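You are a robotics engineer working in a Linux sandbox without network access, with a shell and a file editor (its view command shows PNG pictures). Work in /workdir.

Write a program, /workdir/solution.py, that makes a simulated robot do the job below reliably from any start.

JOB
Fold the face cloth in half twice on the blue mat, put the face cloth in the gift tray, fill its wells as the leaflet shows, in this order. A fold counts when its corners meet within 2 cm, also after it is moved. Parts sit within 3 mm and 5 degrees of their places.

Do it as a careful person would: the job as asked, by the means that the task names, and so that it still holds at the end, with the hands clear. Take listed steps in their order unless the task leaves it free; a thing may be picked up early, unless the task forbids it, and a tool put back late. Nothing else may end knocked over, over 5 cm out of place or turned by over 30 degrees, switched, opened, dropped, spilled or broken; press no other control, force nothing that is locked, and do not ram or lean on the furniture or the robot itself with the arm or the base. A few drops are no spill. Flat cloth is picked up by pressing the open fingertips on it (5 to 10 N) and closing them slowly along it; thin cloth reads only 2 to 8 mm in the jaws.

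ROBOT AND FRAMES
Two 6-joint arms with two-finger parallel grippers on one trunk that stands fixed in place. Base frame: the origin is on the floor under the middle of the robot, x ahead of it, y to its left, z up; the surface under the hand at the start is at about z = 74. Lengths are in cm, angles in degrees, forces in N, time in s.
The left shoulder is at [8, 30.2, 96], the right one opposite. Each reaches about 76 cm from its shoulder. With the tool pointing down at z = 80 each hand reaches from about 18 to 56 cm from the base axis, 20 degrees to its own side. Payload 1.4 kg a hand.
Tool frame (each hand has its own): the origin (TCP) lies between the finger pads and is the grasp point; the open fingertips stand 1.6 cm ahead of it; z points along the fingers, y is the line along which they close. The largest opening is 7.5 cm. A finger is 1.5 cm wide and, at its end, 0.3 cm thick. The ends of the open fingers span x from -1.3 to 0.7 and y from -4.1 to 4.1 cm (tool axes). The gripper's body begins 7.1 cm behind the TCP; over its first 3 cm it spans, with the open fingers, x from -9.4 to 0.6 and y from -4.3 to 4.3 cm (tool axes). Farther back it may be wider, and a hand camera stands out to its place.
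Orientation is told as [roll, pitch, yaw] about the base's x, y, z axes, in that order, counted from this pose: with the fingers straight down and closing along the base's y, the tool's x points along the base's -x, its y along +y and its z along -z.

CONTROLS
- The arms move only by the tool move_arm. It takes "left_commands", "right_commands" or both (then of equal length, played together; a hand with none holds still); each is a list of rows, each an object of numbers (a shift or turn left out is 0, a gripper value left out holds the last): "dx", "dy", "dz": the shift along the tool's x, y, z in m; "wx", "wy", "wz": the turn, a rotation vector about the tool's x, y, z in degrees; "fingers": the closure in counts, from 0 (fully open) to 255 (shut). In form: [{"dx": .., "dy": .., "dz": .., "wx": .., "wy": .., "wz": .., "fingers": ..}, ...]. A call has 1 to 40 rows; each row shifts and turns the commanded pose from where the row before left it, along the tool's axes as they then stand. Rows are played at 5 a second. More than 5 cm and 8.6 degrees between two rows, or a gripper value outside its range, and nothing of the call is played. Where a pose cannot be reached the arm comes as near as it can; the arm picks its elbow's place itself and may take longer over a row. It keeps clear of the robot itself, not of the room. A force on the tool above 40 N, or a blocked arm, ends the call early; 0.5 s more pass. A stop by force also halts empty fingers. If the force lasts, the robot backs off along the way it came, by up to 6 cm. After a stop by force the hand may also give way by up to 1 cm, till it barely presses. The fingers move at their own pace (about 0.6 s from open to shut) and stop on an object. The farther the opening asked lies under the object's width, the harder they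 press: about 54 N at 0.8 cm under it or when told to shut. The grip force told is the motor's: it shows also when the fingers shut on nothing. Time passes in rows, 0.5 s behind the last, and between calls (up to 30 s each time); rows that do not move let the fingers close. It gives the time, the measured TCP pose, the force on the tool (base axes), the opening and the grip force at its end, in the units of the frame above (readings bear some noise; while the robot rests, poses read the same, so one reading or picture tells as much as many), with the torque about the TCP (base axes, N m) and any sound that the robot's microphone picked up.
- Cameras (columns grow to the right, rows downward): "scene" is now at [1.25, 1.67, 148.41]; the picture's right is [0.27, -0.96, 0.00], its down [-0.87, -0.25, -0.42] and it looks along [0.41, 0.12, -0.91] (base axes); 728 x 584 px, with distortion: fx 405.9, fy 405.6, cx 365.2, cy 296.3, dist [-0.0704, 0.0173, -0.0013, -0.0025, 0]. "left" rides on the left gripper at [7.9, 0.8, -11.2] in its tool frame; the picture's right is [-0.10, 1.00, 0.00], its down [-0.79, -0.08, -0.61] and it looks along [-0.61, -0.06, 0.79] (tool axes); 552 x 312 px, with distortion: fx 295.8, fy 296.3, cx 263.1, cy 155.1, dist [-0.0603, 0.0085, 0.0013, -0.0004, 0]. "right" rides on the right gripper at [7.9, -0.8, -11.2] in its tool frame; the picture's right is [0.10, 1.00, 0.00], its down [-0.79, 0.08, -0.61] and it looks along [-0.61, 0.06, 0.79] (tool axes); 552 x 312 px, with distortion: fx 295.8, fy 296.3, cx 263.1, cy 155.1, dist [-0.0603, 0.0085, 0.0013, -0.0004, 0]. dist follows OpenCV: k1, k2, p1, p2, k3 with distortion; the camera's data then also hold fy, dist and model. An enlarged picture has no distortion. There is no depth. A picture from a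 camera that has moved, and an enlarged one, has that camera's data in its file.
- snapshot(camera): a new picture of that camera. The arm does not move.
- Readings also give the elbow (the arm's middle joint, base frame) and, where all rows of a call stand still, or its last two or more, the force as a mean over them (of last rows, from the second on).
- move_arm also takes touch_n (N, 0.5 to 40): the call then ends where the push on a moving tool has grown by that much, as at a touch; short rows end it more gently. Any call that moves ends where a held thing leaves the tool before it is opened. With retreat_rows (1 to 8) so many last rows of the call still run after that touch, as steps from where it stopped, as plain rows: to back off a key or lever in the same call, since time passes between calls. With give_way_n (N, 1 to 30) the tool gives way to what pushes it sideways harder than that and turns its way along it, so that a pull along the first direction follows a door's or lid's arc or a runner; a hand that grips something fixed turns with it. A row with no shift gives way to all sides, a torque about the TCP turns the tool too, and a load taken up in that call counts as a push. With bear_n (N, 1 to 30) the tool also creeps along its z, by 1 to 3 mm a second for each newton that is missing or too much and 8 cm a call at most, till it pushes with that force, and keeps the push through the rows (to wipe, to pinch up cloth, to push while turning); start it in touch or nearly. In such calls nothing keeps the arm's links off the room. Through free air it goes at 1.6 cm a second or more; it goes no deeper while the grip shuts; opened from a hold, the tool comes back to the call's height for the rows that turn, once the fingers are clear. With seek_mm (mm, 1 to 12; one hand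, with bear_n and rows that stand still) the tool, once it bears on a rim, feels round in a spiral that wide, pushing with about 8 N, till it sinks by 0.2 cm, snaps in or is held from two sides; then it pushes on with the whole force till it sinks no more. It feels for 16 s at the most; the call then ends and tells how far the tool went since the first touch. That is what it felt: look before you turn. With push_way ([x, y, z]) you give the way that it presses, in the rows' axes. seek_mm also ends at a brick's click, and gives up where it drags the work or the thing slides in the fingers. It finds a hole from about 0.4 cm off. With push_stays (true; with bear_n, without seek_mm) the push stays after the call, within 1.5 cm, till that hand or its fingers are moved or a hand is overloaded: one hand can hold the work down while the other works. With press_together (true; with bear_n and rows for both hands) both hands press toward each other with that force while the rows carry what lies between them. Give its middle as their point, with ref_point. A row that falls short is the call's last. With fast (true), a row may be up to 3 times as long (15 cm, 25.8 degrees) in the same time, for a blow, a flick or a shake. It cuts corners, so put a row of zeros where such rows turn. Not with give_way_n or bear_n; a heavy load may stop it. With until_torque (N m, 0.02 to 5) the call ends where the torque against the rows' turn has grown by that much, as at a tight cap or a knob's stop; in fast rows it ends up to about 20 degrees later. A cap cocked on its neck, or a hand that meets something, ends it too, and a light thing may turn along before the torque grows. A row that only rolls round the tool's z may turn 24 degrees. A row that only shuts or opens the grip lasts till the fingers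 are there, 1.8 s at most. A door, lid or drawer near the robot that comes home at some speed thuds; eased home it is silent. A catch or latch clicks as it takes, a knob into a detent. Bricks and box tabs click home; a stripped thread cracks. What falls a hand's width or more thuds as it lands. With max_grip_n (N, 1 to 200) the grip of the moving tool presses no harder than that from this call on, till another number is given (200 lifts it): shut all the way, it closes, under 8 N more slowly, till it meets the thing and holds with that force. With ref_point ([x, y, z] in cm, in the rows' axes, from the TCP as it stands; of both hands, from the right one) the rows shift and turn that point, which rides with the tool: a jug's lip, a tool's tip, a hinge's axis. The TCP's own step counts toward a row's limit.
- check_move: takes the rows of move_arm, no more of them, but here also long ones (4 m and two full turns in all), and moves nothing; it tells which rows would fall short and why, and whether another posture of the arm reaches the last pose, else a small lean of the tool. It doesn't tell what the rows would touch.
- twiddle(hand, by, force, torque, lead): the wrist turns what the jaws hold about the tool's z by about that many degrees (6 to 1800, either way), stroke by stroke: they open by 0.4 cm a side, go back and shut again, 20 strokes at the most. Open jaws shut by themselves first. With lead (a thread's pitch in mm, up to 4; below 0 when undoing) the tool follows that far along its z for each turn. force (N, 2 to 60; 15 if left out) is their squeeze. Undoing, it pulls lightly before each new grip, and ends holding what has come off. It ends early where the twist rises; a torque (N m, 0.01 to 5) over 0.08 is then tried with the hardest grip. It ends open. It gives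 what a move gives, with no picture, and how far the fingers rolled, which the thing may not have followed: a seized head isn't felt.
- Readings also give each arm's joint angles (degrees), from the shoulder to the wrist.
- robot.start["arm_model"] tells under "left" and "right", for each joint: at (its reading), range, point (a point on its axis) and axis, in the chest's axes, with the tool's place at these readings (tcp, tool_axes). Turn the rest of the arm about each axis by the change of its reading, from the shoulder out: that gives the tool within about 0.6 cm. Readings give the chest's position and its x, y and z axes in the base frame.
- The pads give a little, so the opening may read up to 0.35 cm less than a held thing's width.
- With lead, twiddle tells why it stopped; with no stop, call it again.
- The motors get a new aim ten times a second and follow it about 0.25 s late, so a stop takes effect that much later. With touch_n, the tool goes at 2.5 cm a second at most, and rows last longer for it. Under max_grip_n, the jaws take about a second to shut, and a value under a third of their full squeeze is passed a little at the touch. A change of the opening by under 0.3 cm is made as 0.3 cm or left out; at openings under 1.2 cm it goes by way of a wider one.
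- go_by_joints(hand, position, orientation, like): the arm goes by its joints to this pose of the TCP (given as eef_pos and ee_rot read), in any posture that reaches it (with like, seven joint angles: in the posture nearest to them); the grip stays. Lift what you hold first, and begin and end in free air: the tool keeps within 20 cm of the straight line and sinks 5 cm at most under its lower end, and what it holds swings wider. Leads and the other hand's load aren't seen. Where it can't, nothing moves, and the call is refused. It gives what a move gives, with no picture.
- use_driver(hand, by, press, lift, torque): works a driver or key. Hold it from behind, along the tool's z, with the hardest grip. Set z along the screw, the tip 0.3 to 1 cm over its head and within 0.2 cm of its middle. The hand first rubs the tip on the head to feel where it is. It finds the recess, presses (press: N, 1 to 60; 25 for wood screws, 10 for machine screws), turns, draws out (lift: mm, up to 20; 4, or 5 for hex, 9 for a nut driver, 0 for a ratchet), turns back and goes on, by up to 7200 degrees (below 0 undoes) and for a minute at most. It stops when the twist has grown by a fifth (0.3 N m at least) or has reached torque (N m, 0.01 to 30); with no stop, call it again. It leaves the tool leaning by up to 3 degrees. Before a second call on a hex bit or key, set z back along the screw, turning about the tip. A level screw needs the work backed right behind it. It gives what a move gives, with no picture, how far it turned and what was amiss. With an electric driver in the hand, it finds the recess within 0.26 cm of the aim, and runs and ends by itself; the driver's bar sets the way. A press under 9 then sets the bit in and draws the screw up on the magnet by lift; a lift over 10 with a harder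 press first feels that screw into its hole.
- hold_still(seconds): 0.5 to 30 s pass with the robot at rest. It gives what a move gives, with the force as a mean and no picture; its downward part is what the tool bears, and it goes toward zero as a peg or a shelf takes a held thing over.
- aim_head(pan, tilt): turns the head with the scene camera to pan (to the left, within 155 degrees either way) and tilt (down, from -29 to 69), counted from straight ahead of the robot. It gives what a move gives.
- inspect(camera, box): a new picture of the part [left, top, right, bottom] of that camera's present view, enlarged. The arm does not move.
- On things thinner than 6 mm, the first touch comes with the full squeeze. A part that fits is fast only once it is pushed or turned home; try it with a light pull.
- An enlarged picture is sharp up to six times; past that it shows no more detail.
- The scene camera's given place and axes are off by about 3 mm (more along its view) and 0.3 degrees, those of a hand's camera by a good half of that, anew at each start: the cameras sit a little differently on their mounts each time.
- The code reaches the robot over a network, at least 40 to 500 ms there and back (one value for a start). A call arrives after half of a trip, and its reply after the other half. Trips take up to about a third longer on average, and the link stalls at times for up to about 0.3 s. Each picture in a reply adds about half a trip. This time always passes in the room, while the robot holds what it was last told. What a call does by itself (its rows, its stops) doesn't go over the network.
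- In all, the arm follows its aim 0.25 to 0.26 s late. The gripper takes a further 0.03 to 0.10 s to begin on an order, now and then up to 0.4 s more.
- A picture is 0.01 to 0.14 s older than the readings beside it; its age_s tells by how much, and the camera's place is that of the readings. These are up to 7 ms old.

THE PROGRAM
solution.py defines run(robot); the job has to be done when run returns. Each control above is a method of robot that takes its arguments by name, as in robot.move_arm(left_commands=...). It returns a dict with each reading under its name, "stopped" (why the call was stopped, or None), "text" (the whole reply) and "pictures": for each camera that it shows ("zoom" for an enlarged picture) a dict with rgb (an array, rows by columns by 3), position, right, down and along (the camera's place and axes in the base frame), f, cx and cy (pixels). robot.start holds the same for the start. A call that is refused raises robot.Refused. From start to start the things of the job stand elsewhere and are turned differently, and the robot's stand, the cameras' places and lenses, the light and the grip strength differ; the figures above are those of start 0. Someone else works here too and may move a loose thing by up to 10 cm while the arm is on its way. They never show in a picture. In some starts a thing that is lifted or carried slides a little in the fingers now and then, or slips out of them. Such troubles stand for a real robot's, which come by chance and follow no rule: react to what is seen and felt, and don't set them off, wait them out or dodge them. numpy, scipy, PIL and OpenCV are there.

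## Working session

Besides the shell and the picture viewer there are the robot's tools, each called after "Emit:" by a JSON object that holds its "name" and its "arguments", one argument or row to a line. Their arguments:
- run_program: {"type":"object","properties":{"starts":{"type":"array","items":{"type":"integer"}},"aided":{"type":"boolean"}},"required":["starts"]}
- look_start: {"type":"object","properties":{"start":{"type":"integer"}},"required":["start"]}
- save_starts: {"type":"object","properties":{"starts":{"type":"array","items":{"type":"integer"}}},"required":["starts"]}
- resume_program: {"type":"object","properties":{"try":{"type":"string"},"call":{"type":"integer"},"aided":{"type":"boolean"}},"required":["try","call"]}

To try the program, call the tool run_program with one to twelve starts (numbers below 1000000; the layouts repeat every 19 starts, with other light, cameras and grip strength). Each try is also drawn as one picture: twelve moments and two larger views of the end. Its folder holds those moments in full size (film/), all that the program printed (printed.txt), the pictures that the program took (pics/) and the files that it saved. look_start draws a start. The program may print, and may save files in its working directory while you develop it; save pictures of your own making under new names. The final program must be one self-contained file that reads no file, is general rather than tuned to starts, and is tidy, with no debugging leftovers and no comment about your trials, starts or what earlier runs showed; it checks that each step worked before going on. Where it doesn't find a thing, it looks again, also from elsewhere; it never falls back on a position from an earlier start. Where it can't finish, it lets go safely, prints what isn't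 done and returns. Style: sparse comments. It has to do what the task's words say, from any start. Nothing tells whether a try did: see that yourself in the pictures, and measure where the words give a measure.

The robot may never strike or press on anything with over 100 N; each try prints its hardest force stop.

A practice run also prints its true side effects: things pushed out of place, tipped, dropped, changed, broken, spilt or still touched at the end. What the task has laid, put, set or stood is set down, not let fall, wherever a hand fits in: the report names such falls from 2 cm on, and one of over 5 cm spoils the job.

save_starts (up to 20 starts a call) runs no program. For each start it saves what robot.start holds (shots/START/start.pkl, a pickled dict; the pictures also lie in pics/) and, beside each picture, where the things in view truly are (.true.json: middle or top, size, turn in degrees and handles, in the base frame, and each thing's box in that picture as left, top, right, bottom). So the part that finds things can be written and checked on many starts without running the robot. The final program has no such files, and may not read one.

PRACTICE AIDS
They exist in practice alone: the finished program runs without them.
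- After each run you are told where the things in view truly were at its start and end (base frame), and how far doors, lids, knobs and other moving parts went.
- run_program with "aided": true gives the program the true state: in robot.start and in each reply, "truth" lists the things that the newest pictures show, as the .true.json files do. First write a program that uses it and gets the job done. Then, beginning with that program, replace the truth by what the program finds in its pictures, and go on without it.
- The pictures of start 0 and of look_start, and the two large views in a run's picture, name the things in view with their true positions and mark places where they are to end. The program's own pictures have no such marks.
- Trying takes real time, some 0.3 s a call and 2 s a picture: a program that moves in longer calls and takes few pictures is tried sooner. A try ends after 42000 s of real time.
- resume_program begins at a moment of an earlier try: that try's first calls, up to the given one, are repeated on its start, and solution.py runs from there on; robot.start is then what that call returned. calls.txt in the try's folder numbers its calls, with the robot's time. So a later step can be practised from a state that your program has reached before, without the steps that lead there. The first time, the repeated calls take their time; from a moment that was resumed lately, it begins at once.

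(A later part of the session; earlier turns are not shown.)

View /workdir/pics/m0.png

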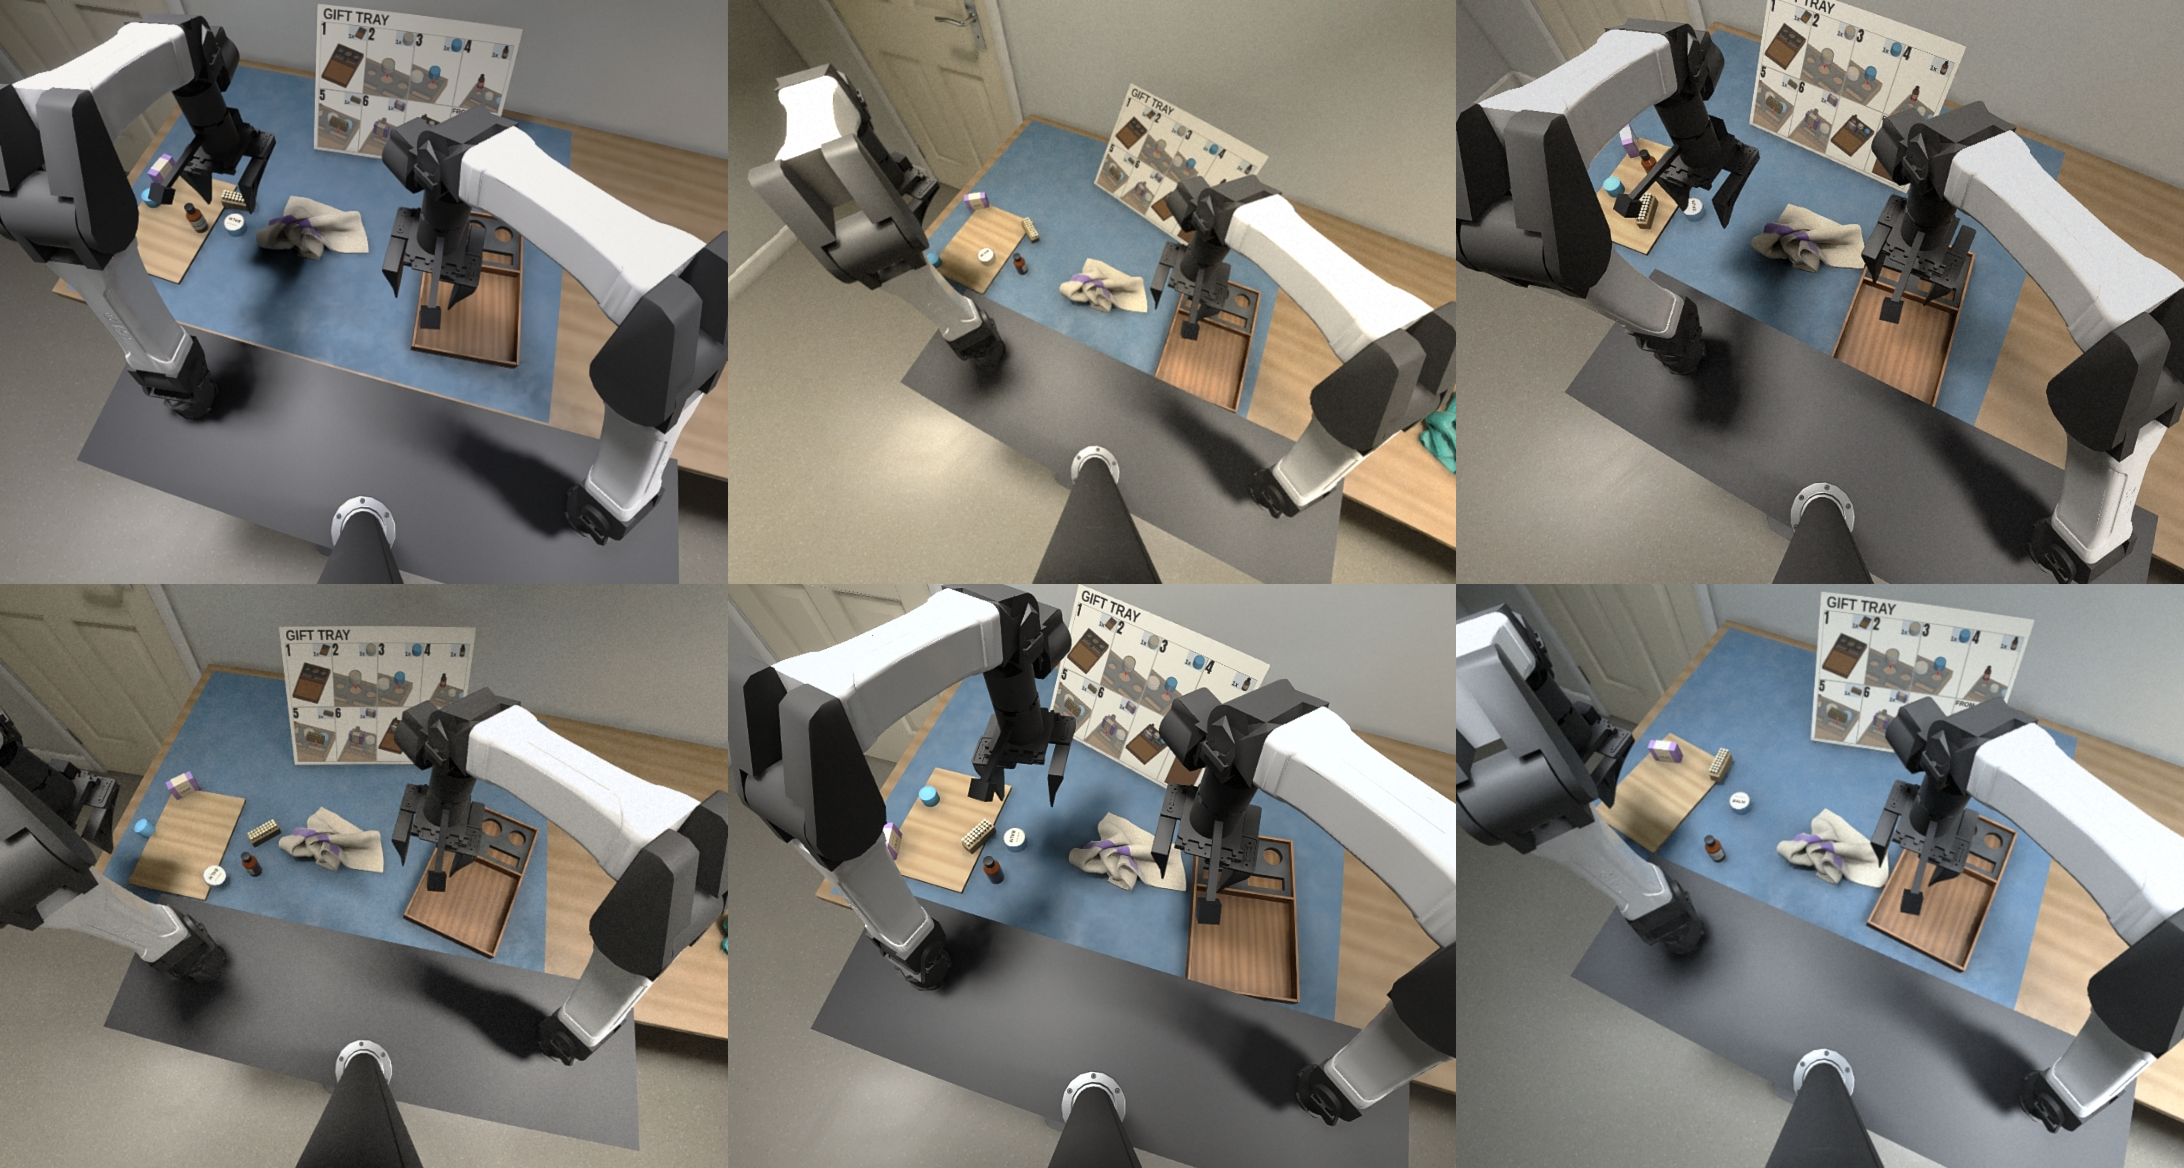

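```bash
cd /workdir; cat > solution.py <<'E'
import numpy as np, pickle
from scipy.spatial.transform import Rotation as Rot
R0=np.diag([-1.,1,-1])
def rot(rpy): return Rot.from_euler('xyz',rpy,degrees=True).as_matrix()@R0
def rows(p0,Ra,p1,Rb,step=3.,ast=7.):
    rv=Rot.from_matrix(Ra.T@Rb).as_rotvec()
    n=int(max(1,np.ceil(np.linalg.norm(p1-p0)/step),np.ceil(np.degrees(np.linalg.norm(rv))/ast)))
    out=[];R=Ra
    for i in range(n):
        d=R.T@(p1-p0)/n/100; w=np.degrees(rv)/n
        out.append(dict(dx=d[0],dy=d[1],dz=d[2],wx=w[0],wy=w[1],wz=w[2]))
        R=R@Rot.from_rotvec(rv/n).as_matrix()
    return out
def run(robot):
    s=robot.start
    print([a for a in dir(robot) if not a.startswith('_')])
    for h,p in (('left',[12,58,105]),('right',[15,-50,105])):
        r=robot.move_arm(**{h+'_commands':rows(np.array(s[h+'_eef_pos']),rot(s[h+'_ee_rot']),np.array(p,float),rot([0,0,0]))})
        print(r['text'],list(r['pictures']), list(r))
    r=robot.aim_head(pan=20,tilt=50)
    print(r['text'],list(r['pictures']))
    r=robot.snapshot(camera='scene')
    print(r['text'])
    c=r['pictures']['scene']
    def pr(p):
        d=np.array(p)-c['position']; return np.array([c['cx']+c['f']*d@c['right']/(d@c['along']),c['cy']+c['f']*d@c['down']/(d@c['along'])])
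    print(r.get('truth'))
    T={t['name']:t for t in r['truth']['things']} if isinstance(r['truth'],dict) else {t['name']:t for t in r['truth']}
    for n,t in T.items():
        if 'box' in t and n in('gift tray','gift set leaflet','face cloth','goods board'):
            b=t['box']; z=robot.inspect(camera='scene',box=[b[0]-15,b[1]-15,b[2]+15,b[3]+15]); print(n,z['text'],{k:(v if k!='rgb' else v.shape) for k,v in z['pictures']['zoom'].items()})
            if n=='gift set leaflet':
                w=(b[2]-b[0])/2;h=(b[3]-b[1])/2
                for i in range(2):
                    for j in range(2):
                        robot.inspect(camera='scene',box=[int(b[0]+i*w-8),int(b[1]+j*h-8),int(b[0]+i*w+w+8),int(b[1]+j*h+h+8)])
E
```

```text
(no output)
```

Emit:
{"name": "run_program", "arguments": {
  "starts": [0],
  "aided": true
}}

```text
start 0: the program ran to its end; ended at 8 s after 4 calls; force stops 0; side effects: none; picture: runs/003_start0/film.png
truly, at the start (base frame, cm): face cloth middle [45.6, 27.1, 76.1], its own corners [[46.9, 34.5, 74.4], [40.1, 27.3, 74.3], [44.8, 13.0, 74.3], [54.4, 34.1, 74.4]], 34% lying open; blue mat top [57.2, 22.0, 74.0], turned 90.0 degrees; gift tray top [37.0, -9.7, 74.5], turned 95.0 degrees; gift tray middle [43.5, -9.1, 75.4], turned -85.0 degrees; bath oil bottle middle [40.7, 49.9, 78.7], turned -36.0 degrees; balm tin middle [43.1, 42.6, 75.4], turned 86.0 degrees; bath fizzer middle [44.4, 63.6, 76.5], turned 33.0 degrees; lilac soap middle [51.5, 64.0, 77.2], turned -8.0 degrees; nail brush middle [48.8, 44.1, 76.2], turned -83.0 degrees; goods board middle [40.9, 57.4, 74.4], turned -93.0 degrees
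truly, at the end (base frame, cm): face cloth middle [45.6, 27.1, 76.1], its own corners [[46.9, 34.5, 74.4], [40.1, 27.3, 74.3], [44.8, 13.0, 74.3], [54.4, 34.1, 74.4]], 34% lying open; blue mat top [57.2, 22.0, 74.0], turned 90.0 degrees; gift tray top [37.0, -9.7, 74.5], turned 95.0 degrees; gift tray middle [43.5, -9.1, 75.4], turned -85.0 degrees; bath oil bottle middle [40.7, 49.9, 78.7], turned -36.0 degrees; balm tin middle [43.1, 42.6, 75.4], turned 86.0 degrees; bath fizzer middle [44.4, 63.6, 76.5], turned 33.0 degrees; lilac soap middle [51.5, 64.0, 77.2], turned -8.0 degrees; nail brush middle [48.8, 44.1, 76.2], turned -83.0 degrees; goods board middle [40.9, 57.4, 74.4], turned -93.0 degrees
'left_ft_torque', 'left_opening', 'left_gripper_force', 'left_joint angles', 'left_elbow', 'right_eef_pos', 'right_ee_rot', 'right_force', 'right_ft_torque', 'right_opening', 'right_gripper_force', 'right_joint angles', 'right_elbow', 'right hand out of reach, approached as far as the arm can', "right joints allow a turn about the tool's z of", 'chest position', 'chest axes', 'head pan, tilt', 'truth', 'pictures']
time: 7.7
left_eef_pos: [15.26, 54.85, 103.54]
left_ee_rot: [0.6, 0.1, 0.2]
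left_force: [-1.0, -1.8, -1.9]
left_ft_torque: [-0.01, 0.01, 0.05]
left_opening: 7.5
left_gripper_force: 0.0
left_joint angles: [-61.0, 3.3, 0.0, 88.5, 87.8, 90.4, -60.8]
left_elbow: [7.71, 33.11, 122.4]
right_eef_pos: [19.08, -34.1, 101.86]
right_ee_rot: [-0.1, -0.3, -0.1]
right_force: [0.0, -0.5, -1.9]
right_ft_torque: [-0.03, 0.03, 0.02]
right_opening: 7.5
right_gripper_force: 0.1
right_joint angles: [-13.2, -19.7, 0.0, 111.9, 87.5, 90.0, -13.1]
right_elbow: [-0.69, -28.39, 120.91]
chest position: [0.01, -0.0, 95.98]
chest axes: [[1.0, 0.0, 0.0], [0.0, 1.0, 0.0], [0.0, 0.0, 1.0]]
head pan, tilt: [20.0, 50.0] []
taken
[{'name': 'face cloth', 'centre': [45.6, 27.1, 76.1], 'corners': [[44.8, 13.0, 74.3], [52.8, 17.3, 76.2], [54.4, 34.1, 74.4], [40.0, 35.9, 75.5]], 'top_z': 79.8, 'own_corners': [[46.9, 34.5, 74.4], [40.1, 27.3, 74.3], [44.8, 13.0, 74.3], [54.4, 34.1, 74.4]], 'lies_open': 0.34}, {'name': 'blue mat', 'top': [57.2, 22.0, 74.0], 'size': [100.0, 75.5], 'yaw': 90.0}, {'name': 'gift tray', 'top': [37.0, -9.7, 74.5], 'size': [18.8, 18.8], 'yaw': 95.0}, {'name': 'gift tray', 'centre': [43.5, -9.1, 75.4], 'size': [20.0, 33.0, 2.8], 'yaw': -85.0, 'tilt': 0, 'foot_top_z': [74.0, 76.8]}, {'name': 'bath oil bottle', 'centre': [40.7, 49.9, 78.7], 'size': [3.2, 3.2, 7.6], 'yaw': -36.0, 'tilt': 0, 'foot_top_z': [74.9, 82.5]}, {'name': 'balm tin', 'centre': [43.1, 42.6, 75.4], 'size': [4.6, 4.6, 2.8], 'yaw': 86.0, 'tilt': 0, 'foot_top_z': [74.0, 76.8]}, {'name': 'bath fizzer', 'centre': [44.4, 63.6, 76.5], 'size': [3.8, 3.8, 3.2], 'yaw': 33.0, 'tilt': 0, 'foot_top_z': [74.9, 78.1]}, {'name': 'lilac soap', 'centre': [51.5, 64.0, 77.2], 'size': [6.4, 2.4, 4.6], 'yaw': -8.0, 'tilt': 0, 'foot_top_z': [74.9, 79.5]}, {'name': 'nail brush', 'centre': [48.8, 44.1, 76.2], 'size': [7.2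, 2.6, 3.5], 'yaw': -83.0, 'tilt': 8, 'foot_top_z': [74.0, 78.5]}, {'name': 'goods board', 'centre': [40.9, 57.4, 74.4], 'size': [19.0, 27.0, 0.9], 'yaw': -93.0, 'tilt': 0, 'foot_top_z': [74.0, 74.9]}]
```

```bash
cd /workdir; ls -R runs/003_start0; head -c 3500 runs/003_start0/printed.txt; cat runs/003_start0/calls.txt | cut -c1-300
```

```text
runs/003_start0:
calls.txt
film
film.png
pics
printed.txt
solution.py

runs/003_start0/film:
00_0s.png
01_0s.png
02_6s.png
03_6s.png
04_6s.png
05_6s.png
06_8s.png
07_8s.png
08_8s.png
09_8s.png
10_8s.png
11_8s.png

runs/003_start0/pics:
000_left.json
000_left.png
000_right.json
000_right.png
000_scene.json
000_scene.png
005_scene.json
005_scene.png
['Refused', 'start']
time: 2.9
left_eef_pos: [15.24, 54.85, 103.53]
left_ee_rot: [0.6, 0.1, 0.2]
left_force: [-0.7, -2.2, -2.0]
left_ft_torque: [0.03, 0.04, 0.03]
left_opening: 7.5
left_gripper_force: 0.0
left_joint angles: [-61.0, 3.3, 0.0, 88.5, 87.8, 90.4, -60.8]
left_elbow: [7.71, 33.11, 122.4]
left hand out of reach, approached as far as the arm can: row 11 (row 11: joint 4 at its end (1 is at the shoulder); short by 2.0 cm and 0.0 degrees)
right_eef_pos: [27.31, 0.66, 96.01]
right_ee_rot: [0.6, 0.0, 0.3]
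right_force: [0.0, 0.3, 0.4]
right_ft_torque: [-0.04, -0.01, -0.01]
right_opening: 7.5
right_gripper_force: 0.0
right_joint angles: [49.9, 28.6, 0.0, 73.3, 77.7, 89.6, 49.6]
right_elbow: [15.41, -18.8, 119.2]
left joints allow a turn about the tool's z of: [50.0, -40.0]
chest position: [0.01, -0.0, 95.98]
chest axes: [[1.0, 0.0, 0.0], [0.0, 1.0, 0.0], [0.0, 0.0, 1.0]]
head pan, tilt: [15.9, 64.8] [] ['stopped', 'text', 'time', 'left_eef_pos', 'left_ee_rot', 'left_force', 'left_ft_torque', 'left_opening', 'left_gripper_force', 'left_joint angles', 'left_elbow', 'left hand out of reach, approached as far as the arm can', 'right_eef_pos', 'right_ee_rot', 'right_force', 'right_ft_torque', 'right_opening', 'right_gripper_force', 'right_joint angles', 'right_elbow', "left joints allow a turn about the tool's z of", 'chest position', 'chest axes', 'head pan, tilt', 'truth', 'pictures']
time: 6.3
left_eef_pos: [15.26, 54.85, 103.54]
left_ee_rot: [0.5, 0.1, 0.2]
left_force: [-1.1, -3.0, -1.8]
left_ft_torque: [0.06, -0.01, 0.03]
left_opening: 7.5
left_gripper_force: 0.0
left_joint angles: [-61.0, 3.3, 0.0, 88.5, 87.8, 90.4, -60.8]
left_elbow: [7.71, 33.11, 122.4]
right_eef_pos: [19.07, -34.1, 101.85]
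right_ee_rot: [-0.1, -0.3, -0.1]
right_force: [1.0, -0.1, -1.4]
right_ft_torque: [-0.04, -0.03, 0.01]
right_opening: 7.5
right_gripper_force: 0.1
right_joint angles: [-13.2, -19.7, 0.0, 111.9, 87.5, 90.0, -13.1]
right_elbow: [-0.69, -28.39, 120.91]
right hand out of reach, approached as far as the arm can: row 13 (row 13: joint 4 at its end (1 is at the shoulder); short by 2.1 cm and 0.0 degrees)
right joints allow a turn about the tool's z of: [50.0, -10.0]
chest position: [0.01, -0.0, 95.98]
chest axes: [[1.0, 0.0, 0.0], [0.0, 1.0, 0.0], [0.0, 0.0, 1.0]]
head pan, tilt: [15.9, 64.8] [] ['stopped', 'text', 'time', 'left_eef_pos', 'left_ee_rot', 'left_force', 'left_ft_torque', 'left_opening', 'left_gripper_force', 'left_joint angles', 'left_elbow', 'right_eef_pos', 'right_ee_rot', 'right_force', 'right_ft_torque', 'right_opening', 'right_gripper_force', 'right_joint angles', 'right_elbow', 'right hand out of reach, approached as far as the arm can', "right joints allow a turn about the tool's z of", 'chest position', 'chest axes', 'head pan, tilt', 'truth', 'pictures']
time: 7.7
left_eef_pos: [15.26, 54.85, 103.54]
left_ee_rot: [0.6, 0.1, 0.2]
left_force: [-1.0, -1.8, -1.9]
left_ft_torque: [-0.01, 0.01, 0.05]
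left_opening: 7.5
left_gripper_force: 0.0
left_joint angles: [-61.0, 3.3, 0.0, 88.5, 87.8, 90.4, -60.8]
left_elbow: [7.71, 33.11, 122.4]
right_eef_pos: [19.08, -34.1, 101.86]
right_ee_rot: [-0.1, -0.3, -0.1]
right_force: [0.0, -0.5, -1.9]
right_ft_torque: [-0.03, 0.03, 0.02]
right_opening: 7.5
right_gripper_force: 0.1
right_joint angles: [-13.2, -19.7, 0.0, 111.9, 87.5, 90.0, -13.1]
right_elbow: [-0.69, -28.39, 120.91]
chest position: [0.01, -0.0, 95.98]
chest axes: [[1.0, 0.0, 0.0], [0.0, 1.0, 0.0], [0.0, 0.0, 1.0]]
head pan, tilt: [20.0,1 2.9 s move_arm
2 6.3 s move_arm
3 7.7 s aim_head
4 8.0 s snapshot
```

View /workdir/runs/003_start0/film.png

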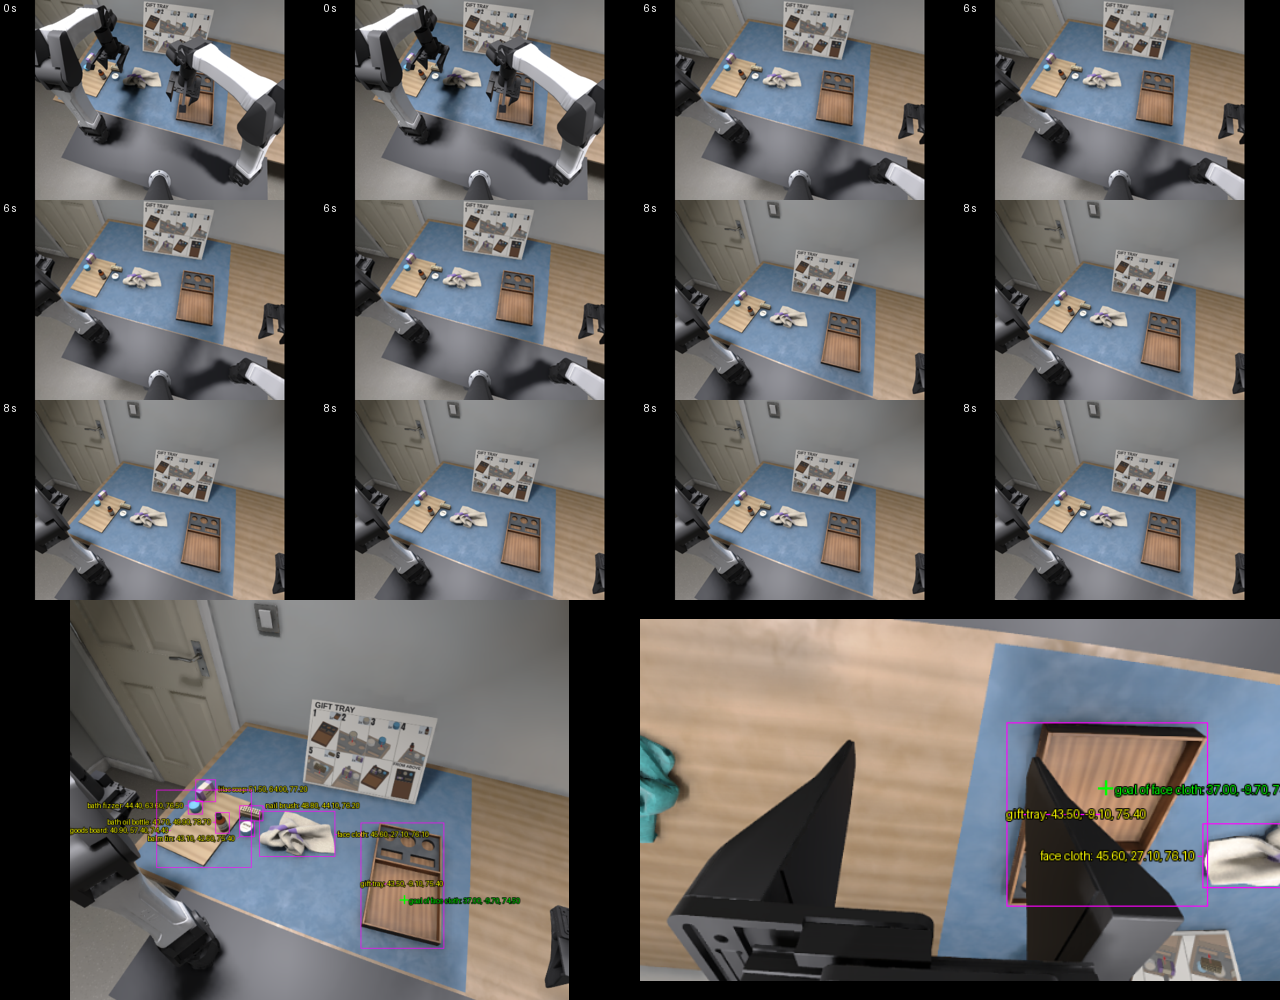

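```bash
cd /workdir; python3 - <<'E'
s=open('solution.py').read()
i=s.index("    print([a for")
s=s[:i]+'''    for h,p in (('left',[16,55,103]),('right',[19,-34,101])):
        r=robot.move_arm(**{h+'_commands':rows(np.array(s[h+'_eef_pos']),rot(s[h+'_ee_rot']),np.array(p,float),rot([0,0,0]))})
    r=robot.aim_head(pan=20,tilt=50)
    r=robot.snapshot(camera='scene')
    c=r['pictures']['scene']
    def pr(p):
        d=np.array(p)-c['position']; return np.array([c['cx']+c['f']*d@c['right']/(d@c['along']),c['cy']+c['f']*d@c['down']/(d@c['along'])])
    import time
    for b in ([340,135,545,305],[345,155,455,235],[440,165,545,245],[340,205,450,290],[430,215,540,300],[410,315,560,510],[425,320,550,400],[120,250,290,390],[270,290,395,385]):
        t=time.time()
        z=robot.inspect(camera='scene',box=b); print(b,z['text'],time.time()-t,{k:(v if k!='rgb' else v.shape) for k,v in z['pictures']['zoom'].items()})
'''
open('solution.py','w').write(s)
E
```

```text
(no output)
```

Emit:
{"name": "run_program", "arguments": {
  "starts": [0]
}}

```text
start 0: the program ran to its end; ended at 11 s after 13 calls; force stops 0; side effects: none; picture: runs/004_start0/film.png
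truly, at the start (base frame, cm): face cloth middle [45.6, 27.1, 76.1], its own corners [[46.9, 34.5, 74.4], [40.1, 27.3, 74.3], [44.8, 13.0, 74.3], [54.4, 34.1, 74.4]], 34% lying open; blue mat top [57.2, 22.0, 74.0], turned 90.0 degrees; gift tray top [37.0, -9.7, 74.5], turned 95.0 degrees; gift tray middle [43.5, -9.1, 75.4], turned -85.0 degrees; bath oil bottle middle [40.7, 49.9, 78.7], turned -36.0 degrees; balm tin middle [43.1, 42.6, 75.4], turned 86.0 degrees; bath fizzer middle [44.4, 63.6, 76.5], turned 33.0 degrees; lilac soap middle [51.5, 64.0, 77.2], turned -8.0 degrees; nail brush middle [48.8, 44.1, 76.2], turned -83.0 degrees; goods board middle [40.9, 57.4, 74.4], turned -93.0 degrees
truly, at the end (base frame, cm): face cloth middle [45.6, 27.1, 76.1], its own corners [[46.9, 34.5, 74.4], [40.1, 27.3, 74.3], [44.8, 13.0, 74.3], [54.4, 34.1, 74.4]], 34% lying open; blue mat top [57.2, 22.0, 74.0], turned 90.0 degrees; gift tray top [37.0, -9.7, 74.5], turned 95.0 degrees; gift tray middle [43.5, -9.1, 75.4], turned -85.0 degrees; bath oil bottle middle [40.7, 49.9, 78.7], turned -36.0 degrees; balm tin middle [43.1, 42.6, 75.4], turned 86.0 degrees; bath fizzer middle [44.4, 63.6, 76.5], turned 33.0 degrees; lilac soap middle [51.5, 64.0, 77.2], turned -8.0 degrees; nail brush middle [48.8, 44.1, 76.2], turned -83.0 degrees; goods board middle [40.9, 57.4, 74.4], turned -93.0 degrees
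6,  0.2193, -0.7657]), 'f': 2656.9, 'cx': 132.1, 'cy': 959.6, 'age_s': 0.111, 'rgb': (581, 728, 3)}
[440, 165, 545, 245] 6.68 times; it has an f, cx and cy of its own 2.125237464904785 {'position': array([  2.64,   2.63, 150.21]), 'right': array([ 0.341 , -0.9401,  0.    ]), 'down': array([-0.7198, -0.2611, -0.6432]), 'along': array([ 0.6046,  0.2193, -0.7657]), 'f': 2712.3, 'cx': -502.6, 'cy': 910.7, 'age_s': 0.101, 'rgb': (581, 728, 3)}
[340, 205, 450, 290] 6.58 times; it has an f, cx and cy of its own 1.8734869956970215 {'position': array([  2.64,   2.63, 150.21]), 'right': array([ 0.341 , -0.9401,  0.    ]), 'down': array([-0.7198, -0.2611, -0.6432]), 'along': array([ 0.6046,  0.2193, -0.7657]), 'f': 2669.5, 'cx': 165.5, 'cy': 613.7, 'age_s': 0.104, 'rgb': (581, 728, 3)}
[430, 215, 540, 300] 6.43 times; it has an f, cx and cy of its own 2.191457986831665 {'position': array([  2.64,   2.63, 150.21]), 'right': array([ 0.341 , -0.9401,  0.    ]), 'down': array([-0.7198, -0.2611, -0.6432]), 'along': array([ 0.6046,  0.2193, -0.7657]), 'f': 2611.7, 'cx': -418.1, 'cy': 543.9, 'age_s': 0.117, 'rgb': (581, 728, 3)}
[410, 315, 560, 510] 2.85 times; it has an f, cx and cy of its own 2.0909624099731445 {'position': array([  2.64,   2.63, 150.21]), 'right': array([ 0.341 , -0.9401,  0.    ]), 'down': array([-0.7198, -0.2611, -0.6432]), 'along': array([ 0.6046,  0.2193, -0.7657]), 'f': 1157.8, 'cx': 10.5, 'cy': -53.5, 'age_s': 0.13, 'rgb': (581, 728, 3)}
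[425, 320, 550, 400] 5.63 times; it has an f, cx and cy of its own 2.0464425086975098 {'position': array([  2.64,   2.63, 150.21]), 'right': array([ 0.341 , -0.9401,  0.    ]), 'down': array([-0.7198, -0.2611, -0.6432]), 'along': array([ 0.6046,  0.2193, -0.7657]), 'f': 2286.6, 'cx': -338.0, 'cy': -75.8, 'age_s': 0.127, 'rgb': (581, 728, 3)}
[120, 250, 290, 390] 4.05 times; it has an f, cx and cy of its own 2.1286797523498535 {'position': array([  2.64,   2.63, 150.21]), 'right': array([ 0.341 , -0.9401,  0.    ]), 'down': array([-0.7198, -0.2611, -0.6432]), 'along': array([ 0.6046,  0.2193, -0.7657]), 'f': 1642.9, 'cx': 1024.3, 'cy': 190.7, 'age_s': 0.117, 'rgb': (581, 728, 3)}
[270, 290, 395, 385] 5.79 times; it has an f, cx and cy of its own 2.1465187072753906 {'position': array([  2.64,   2.63, 150.21]), 'right': array([ 0.341 , -0.9401,  0.    ]), 'down': array([-0.7198, -0.2611, -0.6432]), 'along': array([ 0.6046,  0.2193, -0.7657]), 'f': 2350.2, 'cx': 554.3, 'cy': 49.9, 'age_s': 0.106, 'rgb': (581, 728, 3)}
```

```bash
cd /workdir; ls runs/004_start0/pics; python3 -c "
from PIL import Image
import glob
f=sorted(glob.glob('runs/004_start0/pics/*zoom*.png'));print(f)
W=Image.new('RGB',(728*2,584*2))
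for i in range(4): W.paste(Image.open(f[1+i]),(728*(i%2),584*(i//2)))
W.save('pics/a.png')
for i in range(4): W.paste(Image.open(f[5+i]),(728*(i%2),584*(i//2)))
W.save('pics/b.png')
"
```

```text
000_left.json
000_left.png
000_right.json
000_right.png
000_scene.json
000_scene.png
005_scene.json
005_scene.png
006_zoom.json
006_zoom.png
007_zoom.json
007_zoom.png
008_zoom.json
008_zoom.png
009_zoom.json
009_zoom.png
010_zoom.json
010_zoom.png
011_zoom.json
011_zoom.png
012_zoom.json
012_zoom.png
013_zoom.json
013_zoom.png
014_zoom.json
014_zoom.png
['runs/004_start0/pics/006_zoom.png', 'runs/004_start0/pics/007_zoom.png', 'runs/004_start0/pics/008_zoom.png', 'runs/004_start0/pics/009_zoom.png', 'runs/004_start0/pics/010_zoom.png', 'runs/004_start0/pics/011_zoom.png', 'runs/004_start0/pics/012_zoom.png', 'runs/004_start0/pics/013_zoom.png', 'runs/004_start0/pics/014_zoom.png']
```

View /workdir/pics/a.png

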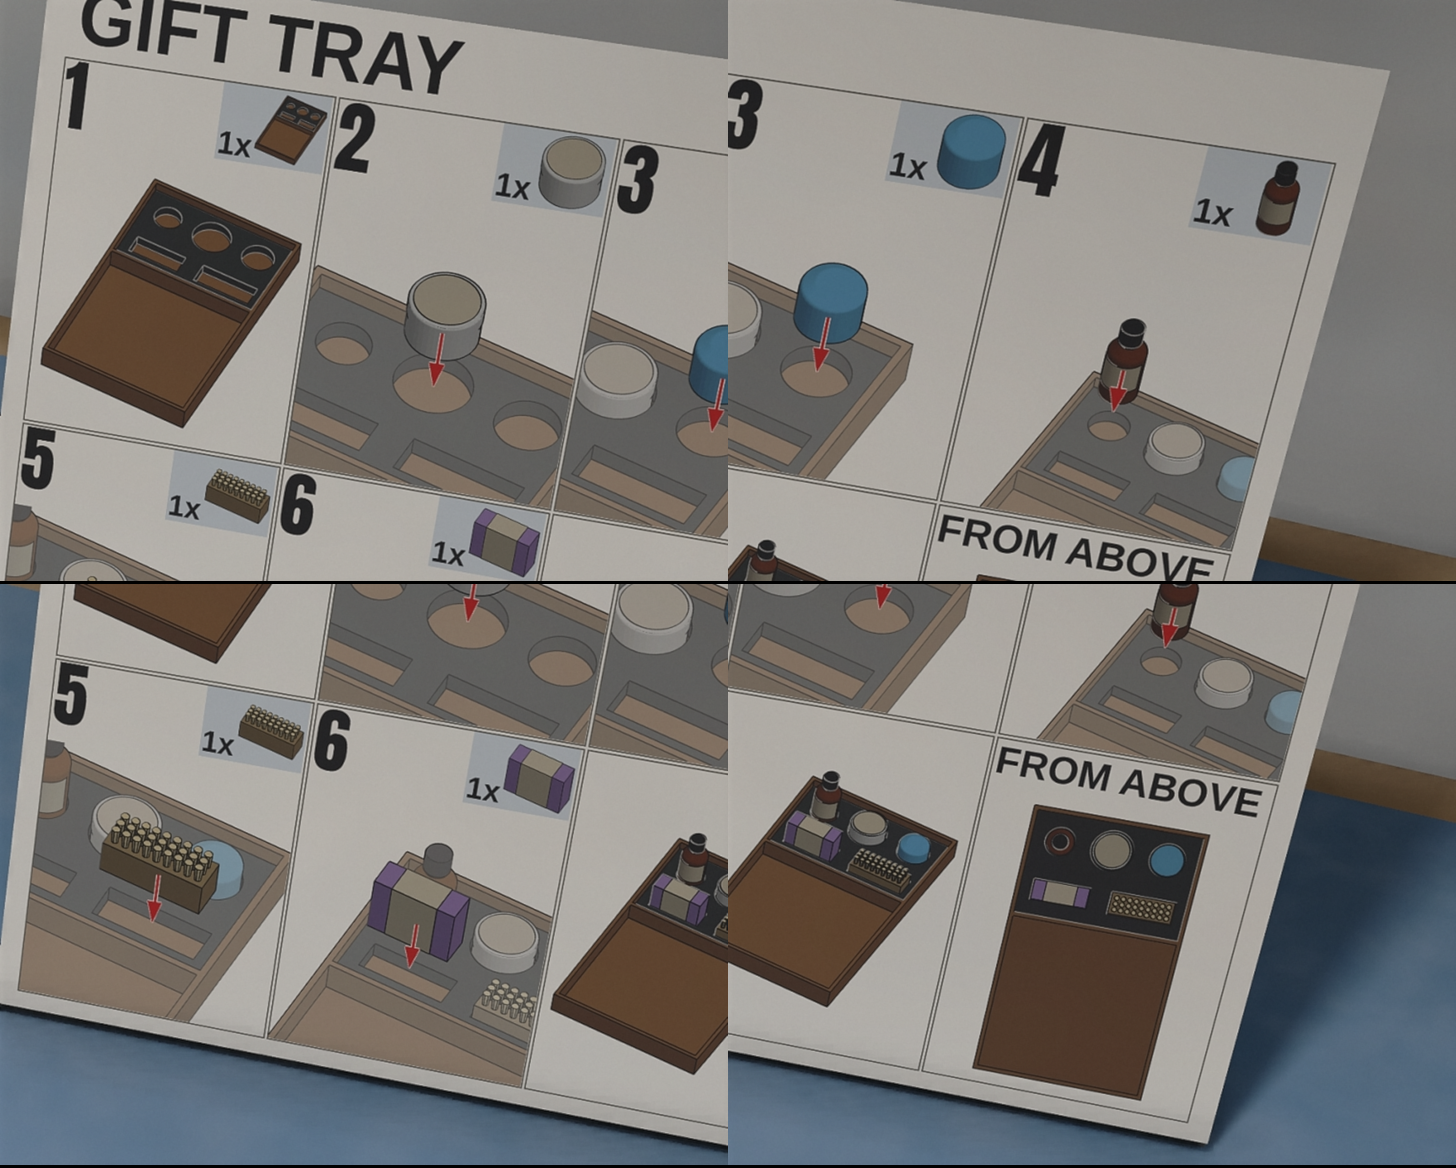

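View /workdir/pics/b.png

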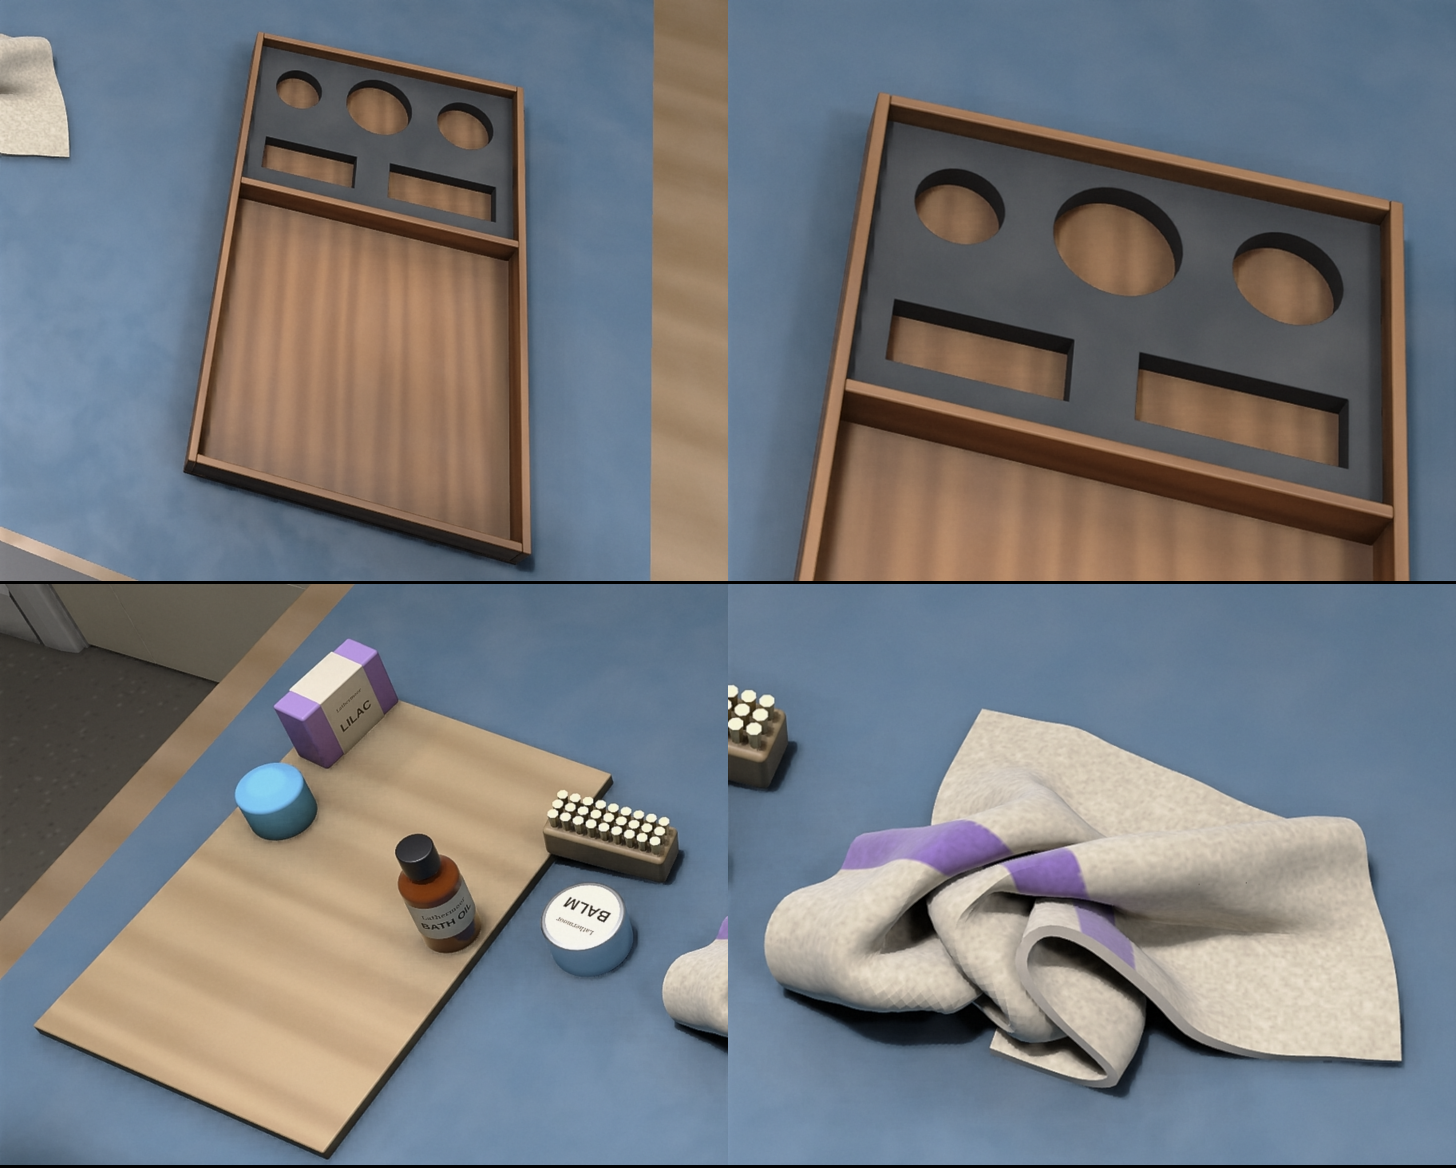

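```bash
cd /workdir; python3 -c "
from PIL import Image
W=Image.new('RGB',(500*4,330*4))
for i,s in enumerate(range(6,19)):
    W.paste(Image.open(f'shots/{s}/pics/000_scene.png').crop((90,20,610,430)).resize((500,330)),(500*(i%4),330*(i//4)))
W.save('pics/a.png')
"
```

```text
(no output)
```

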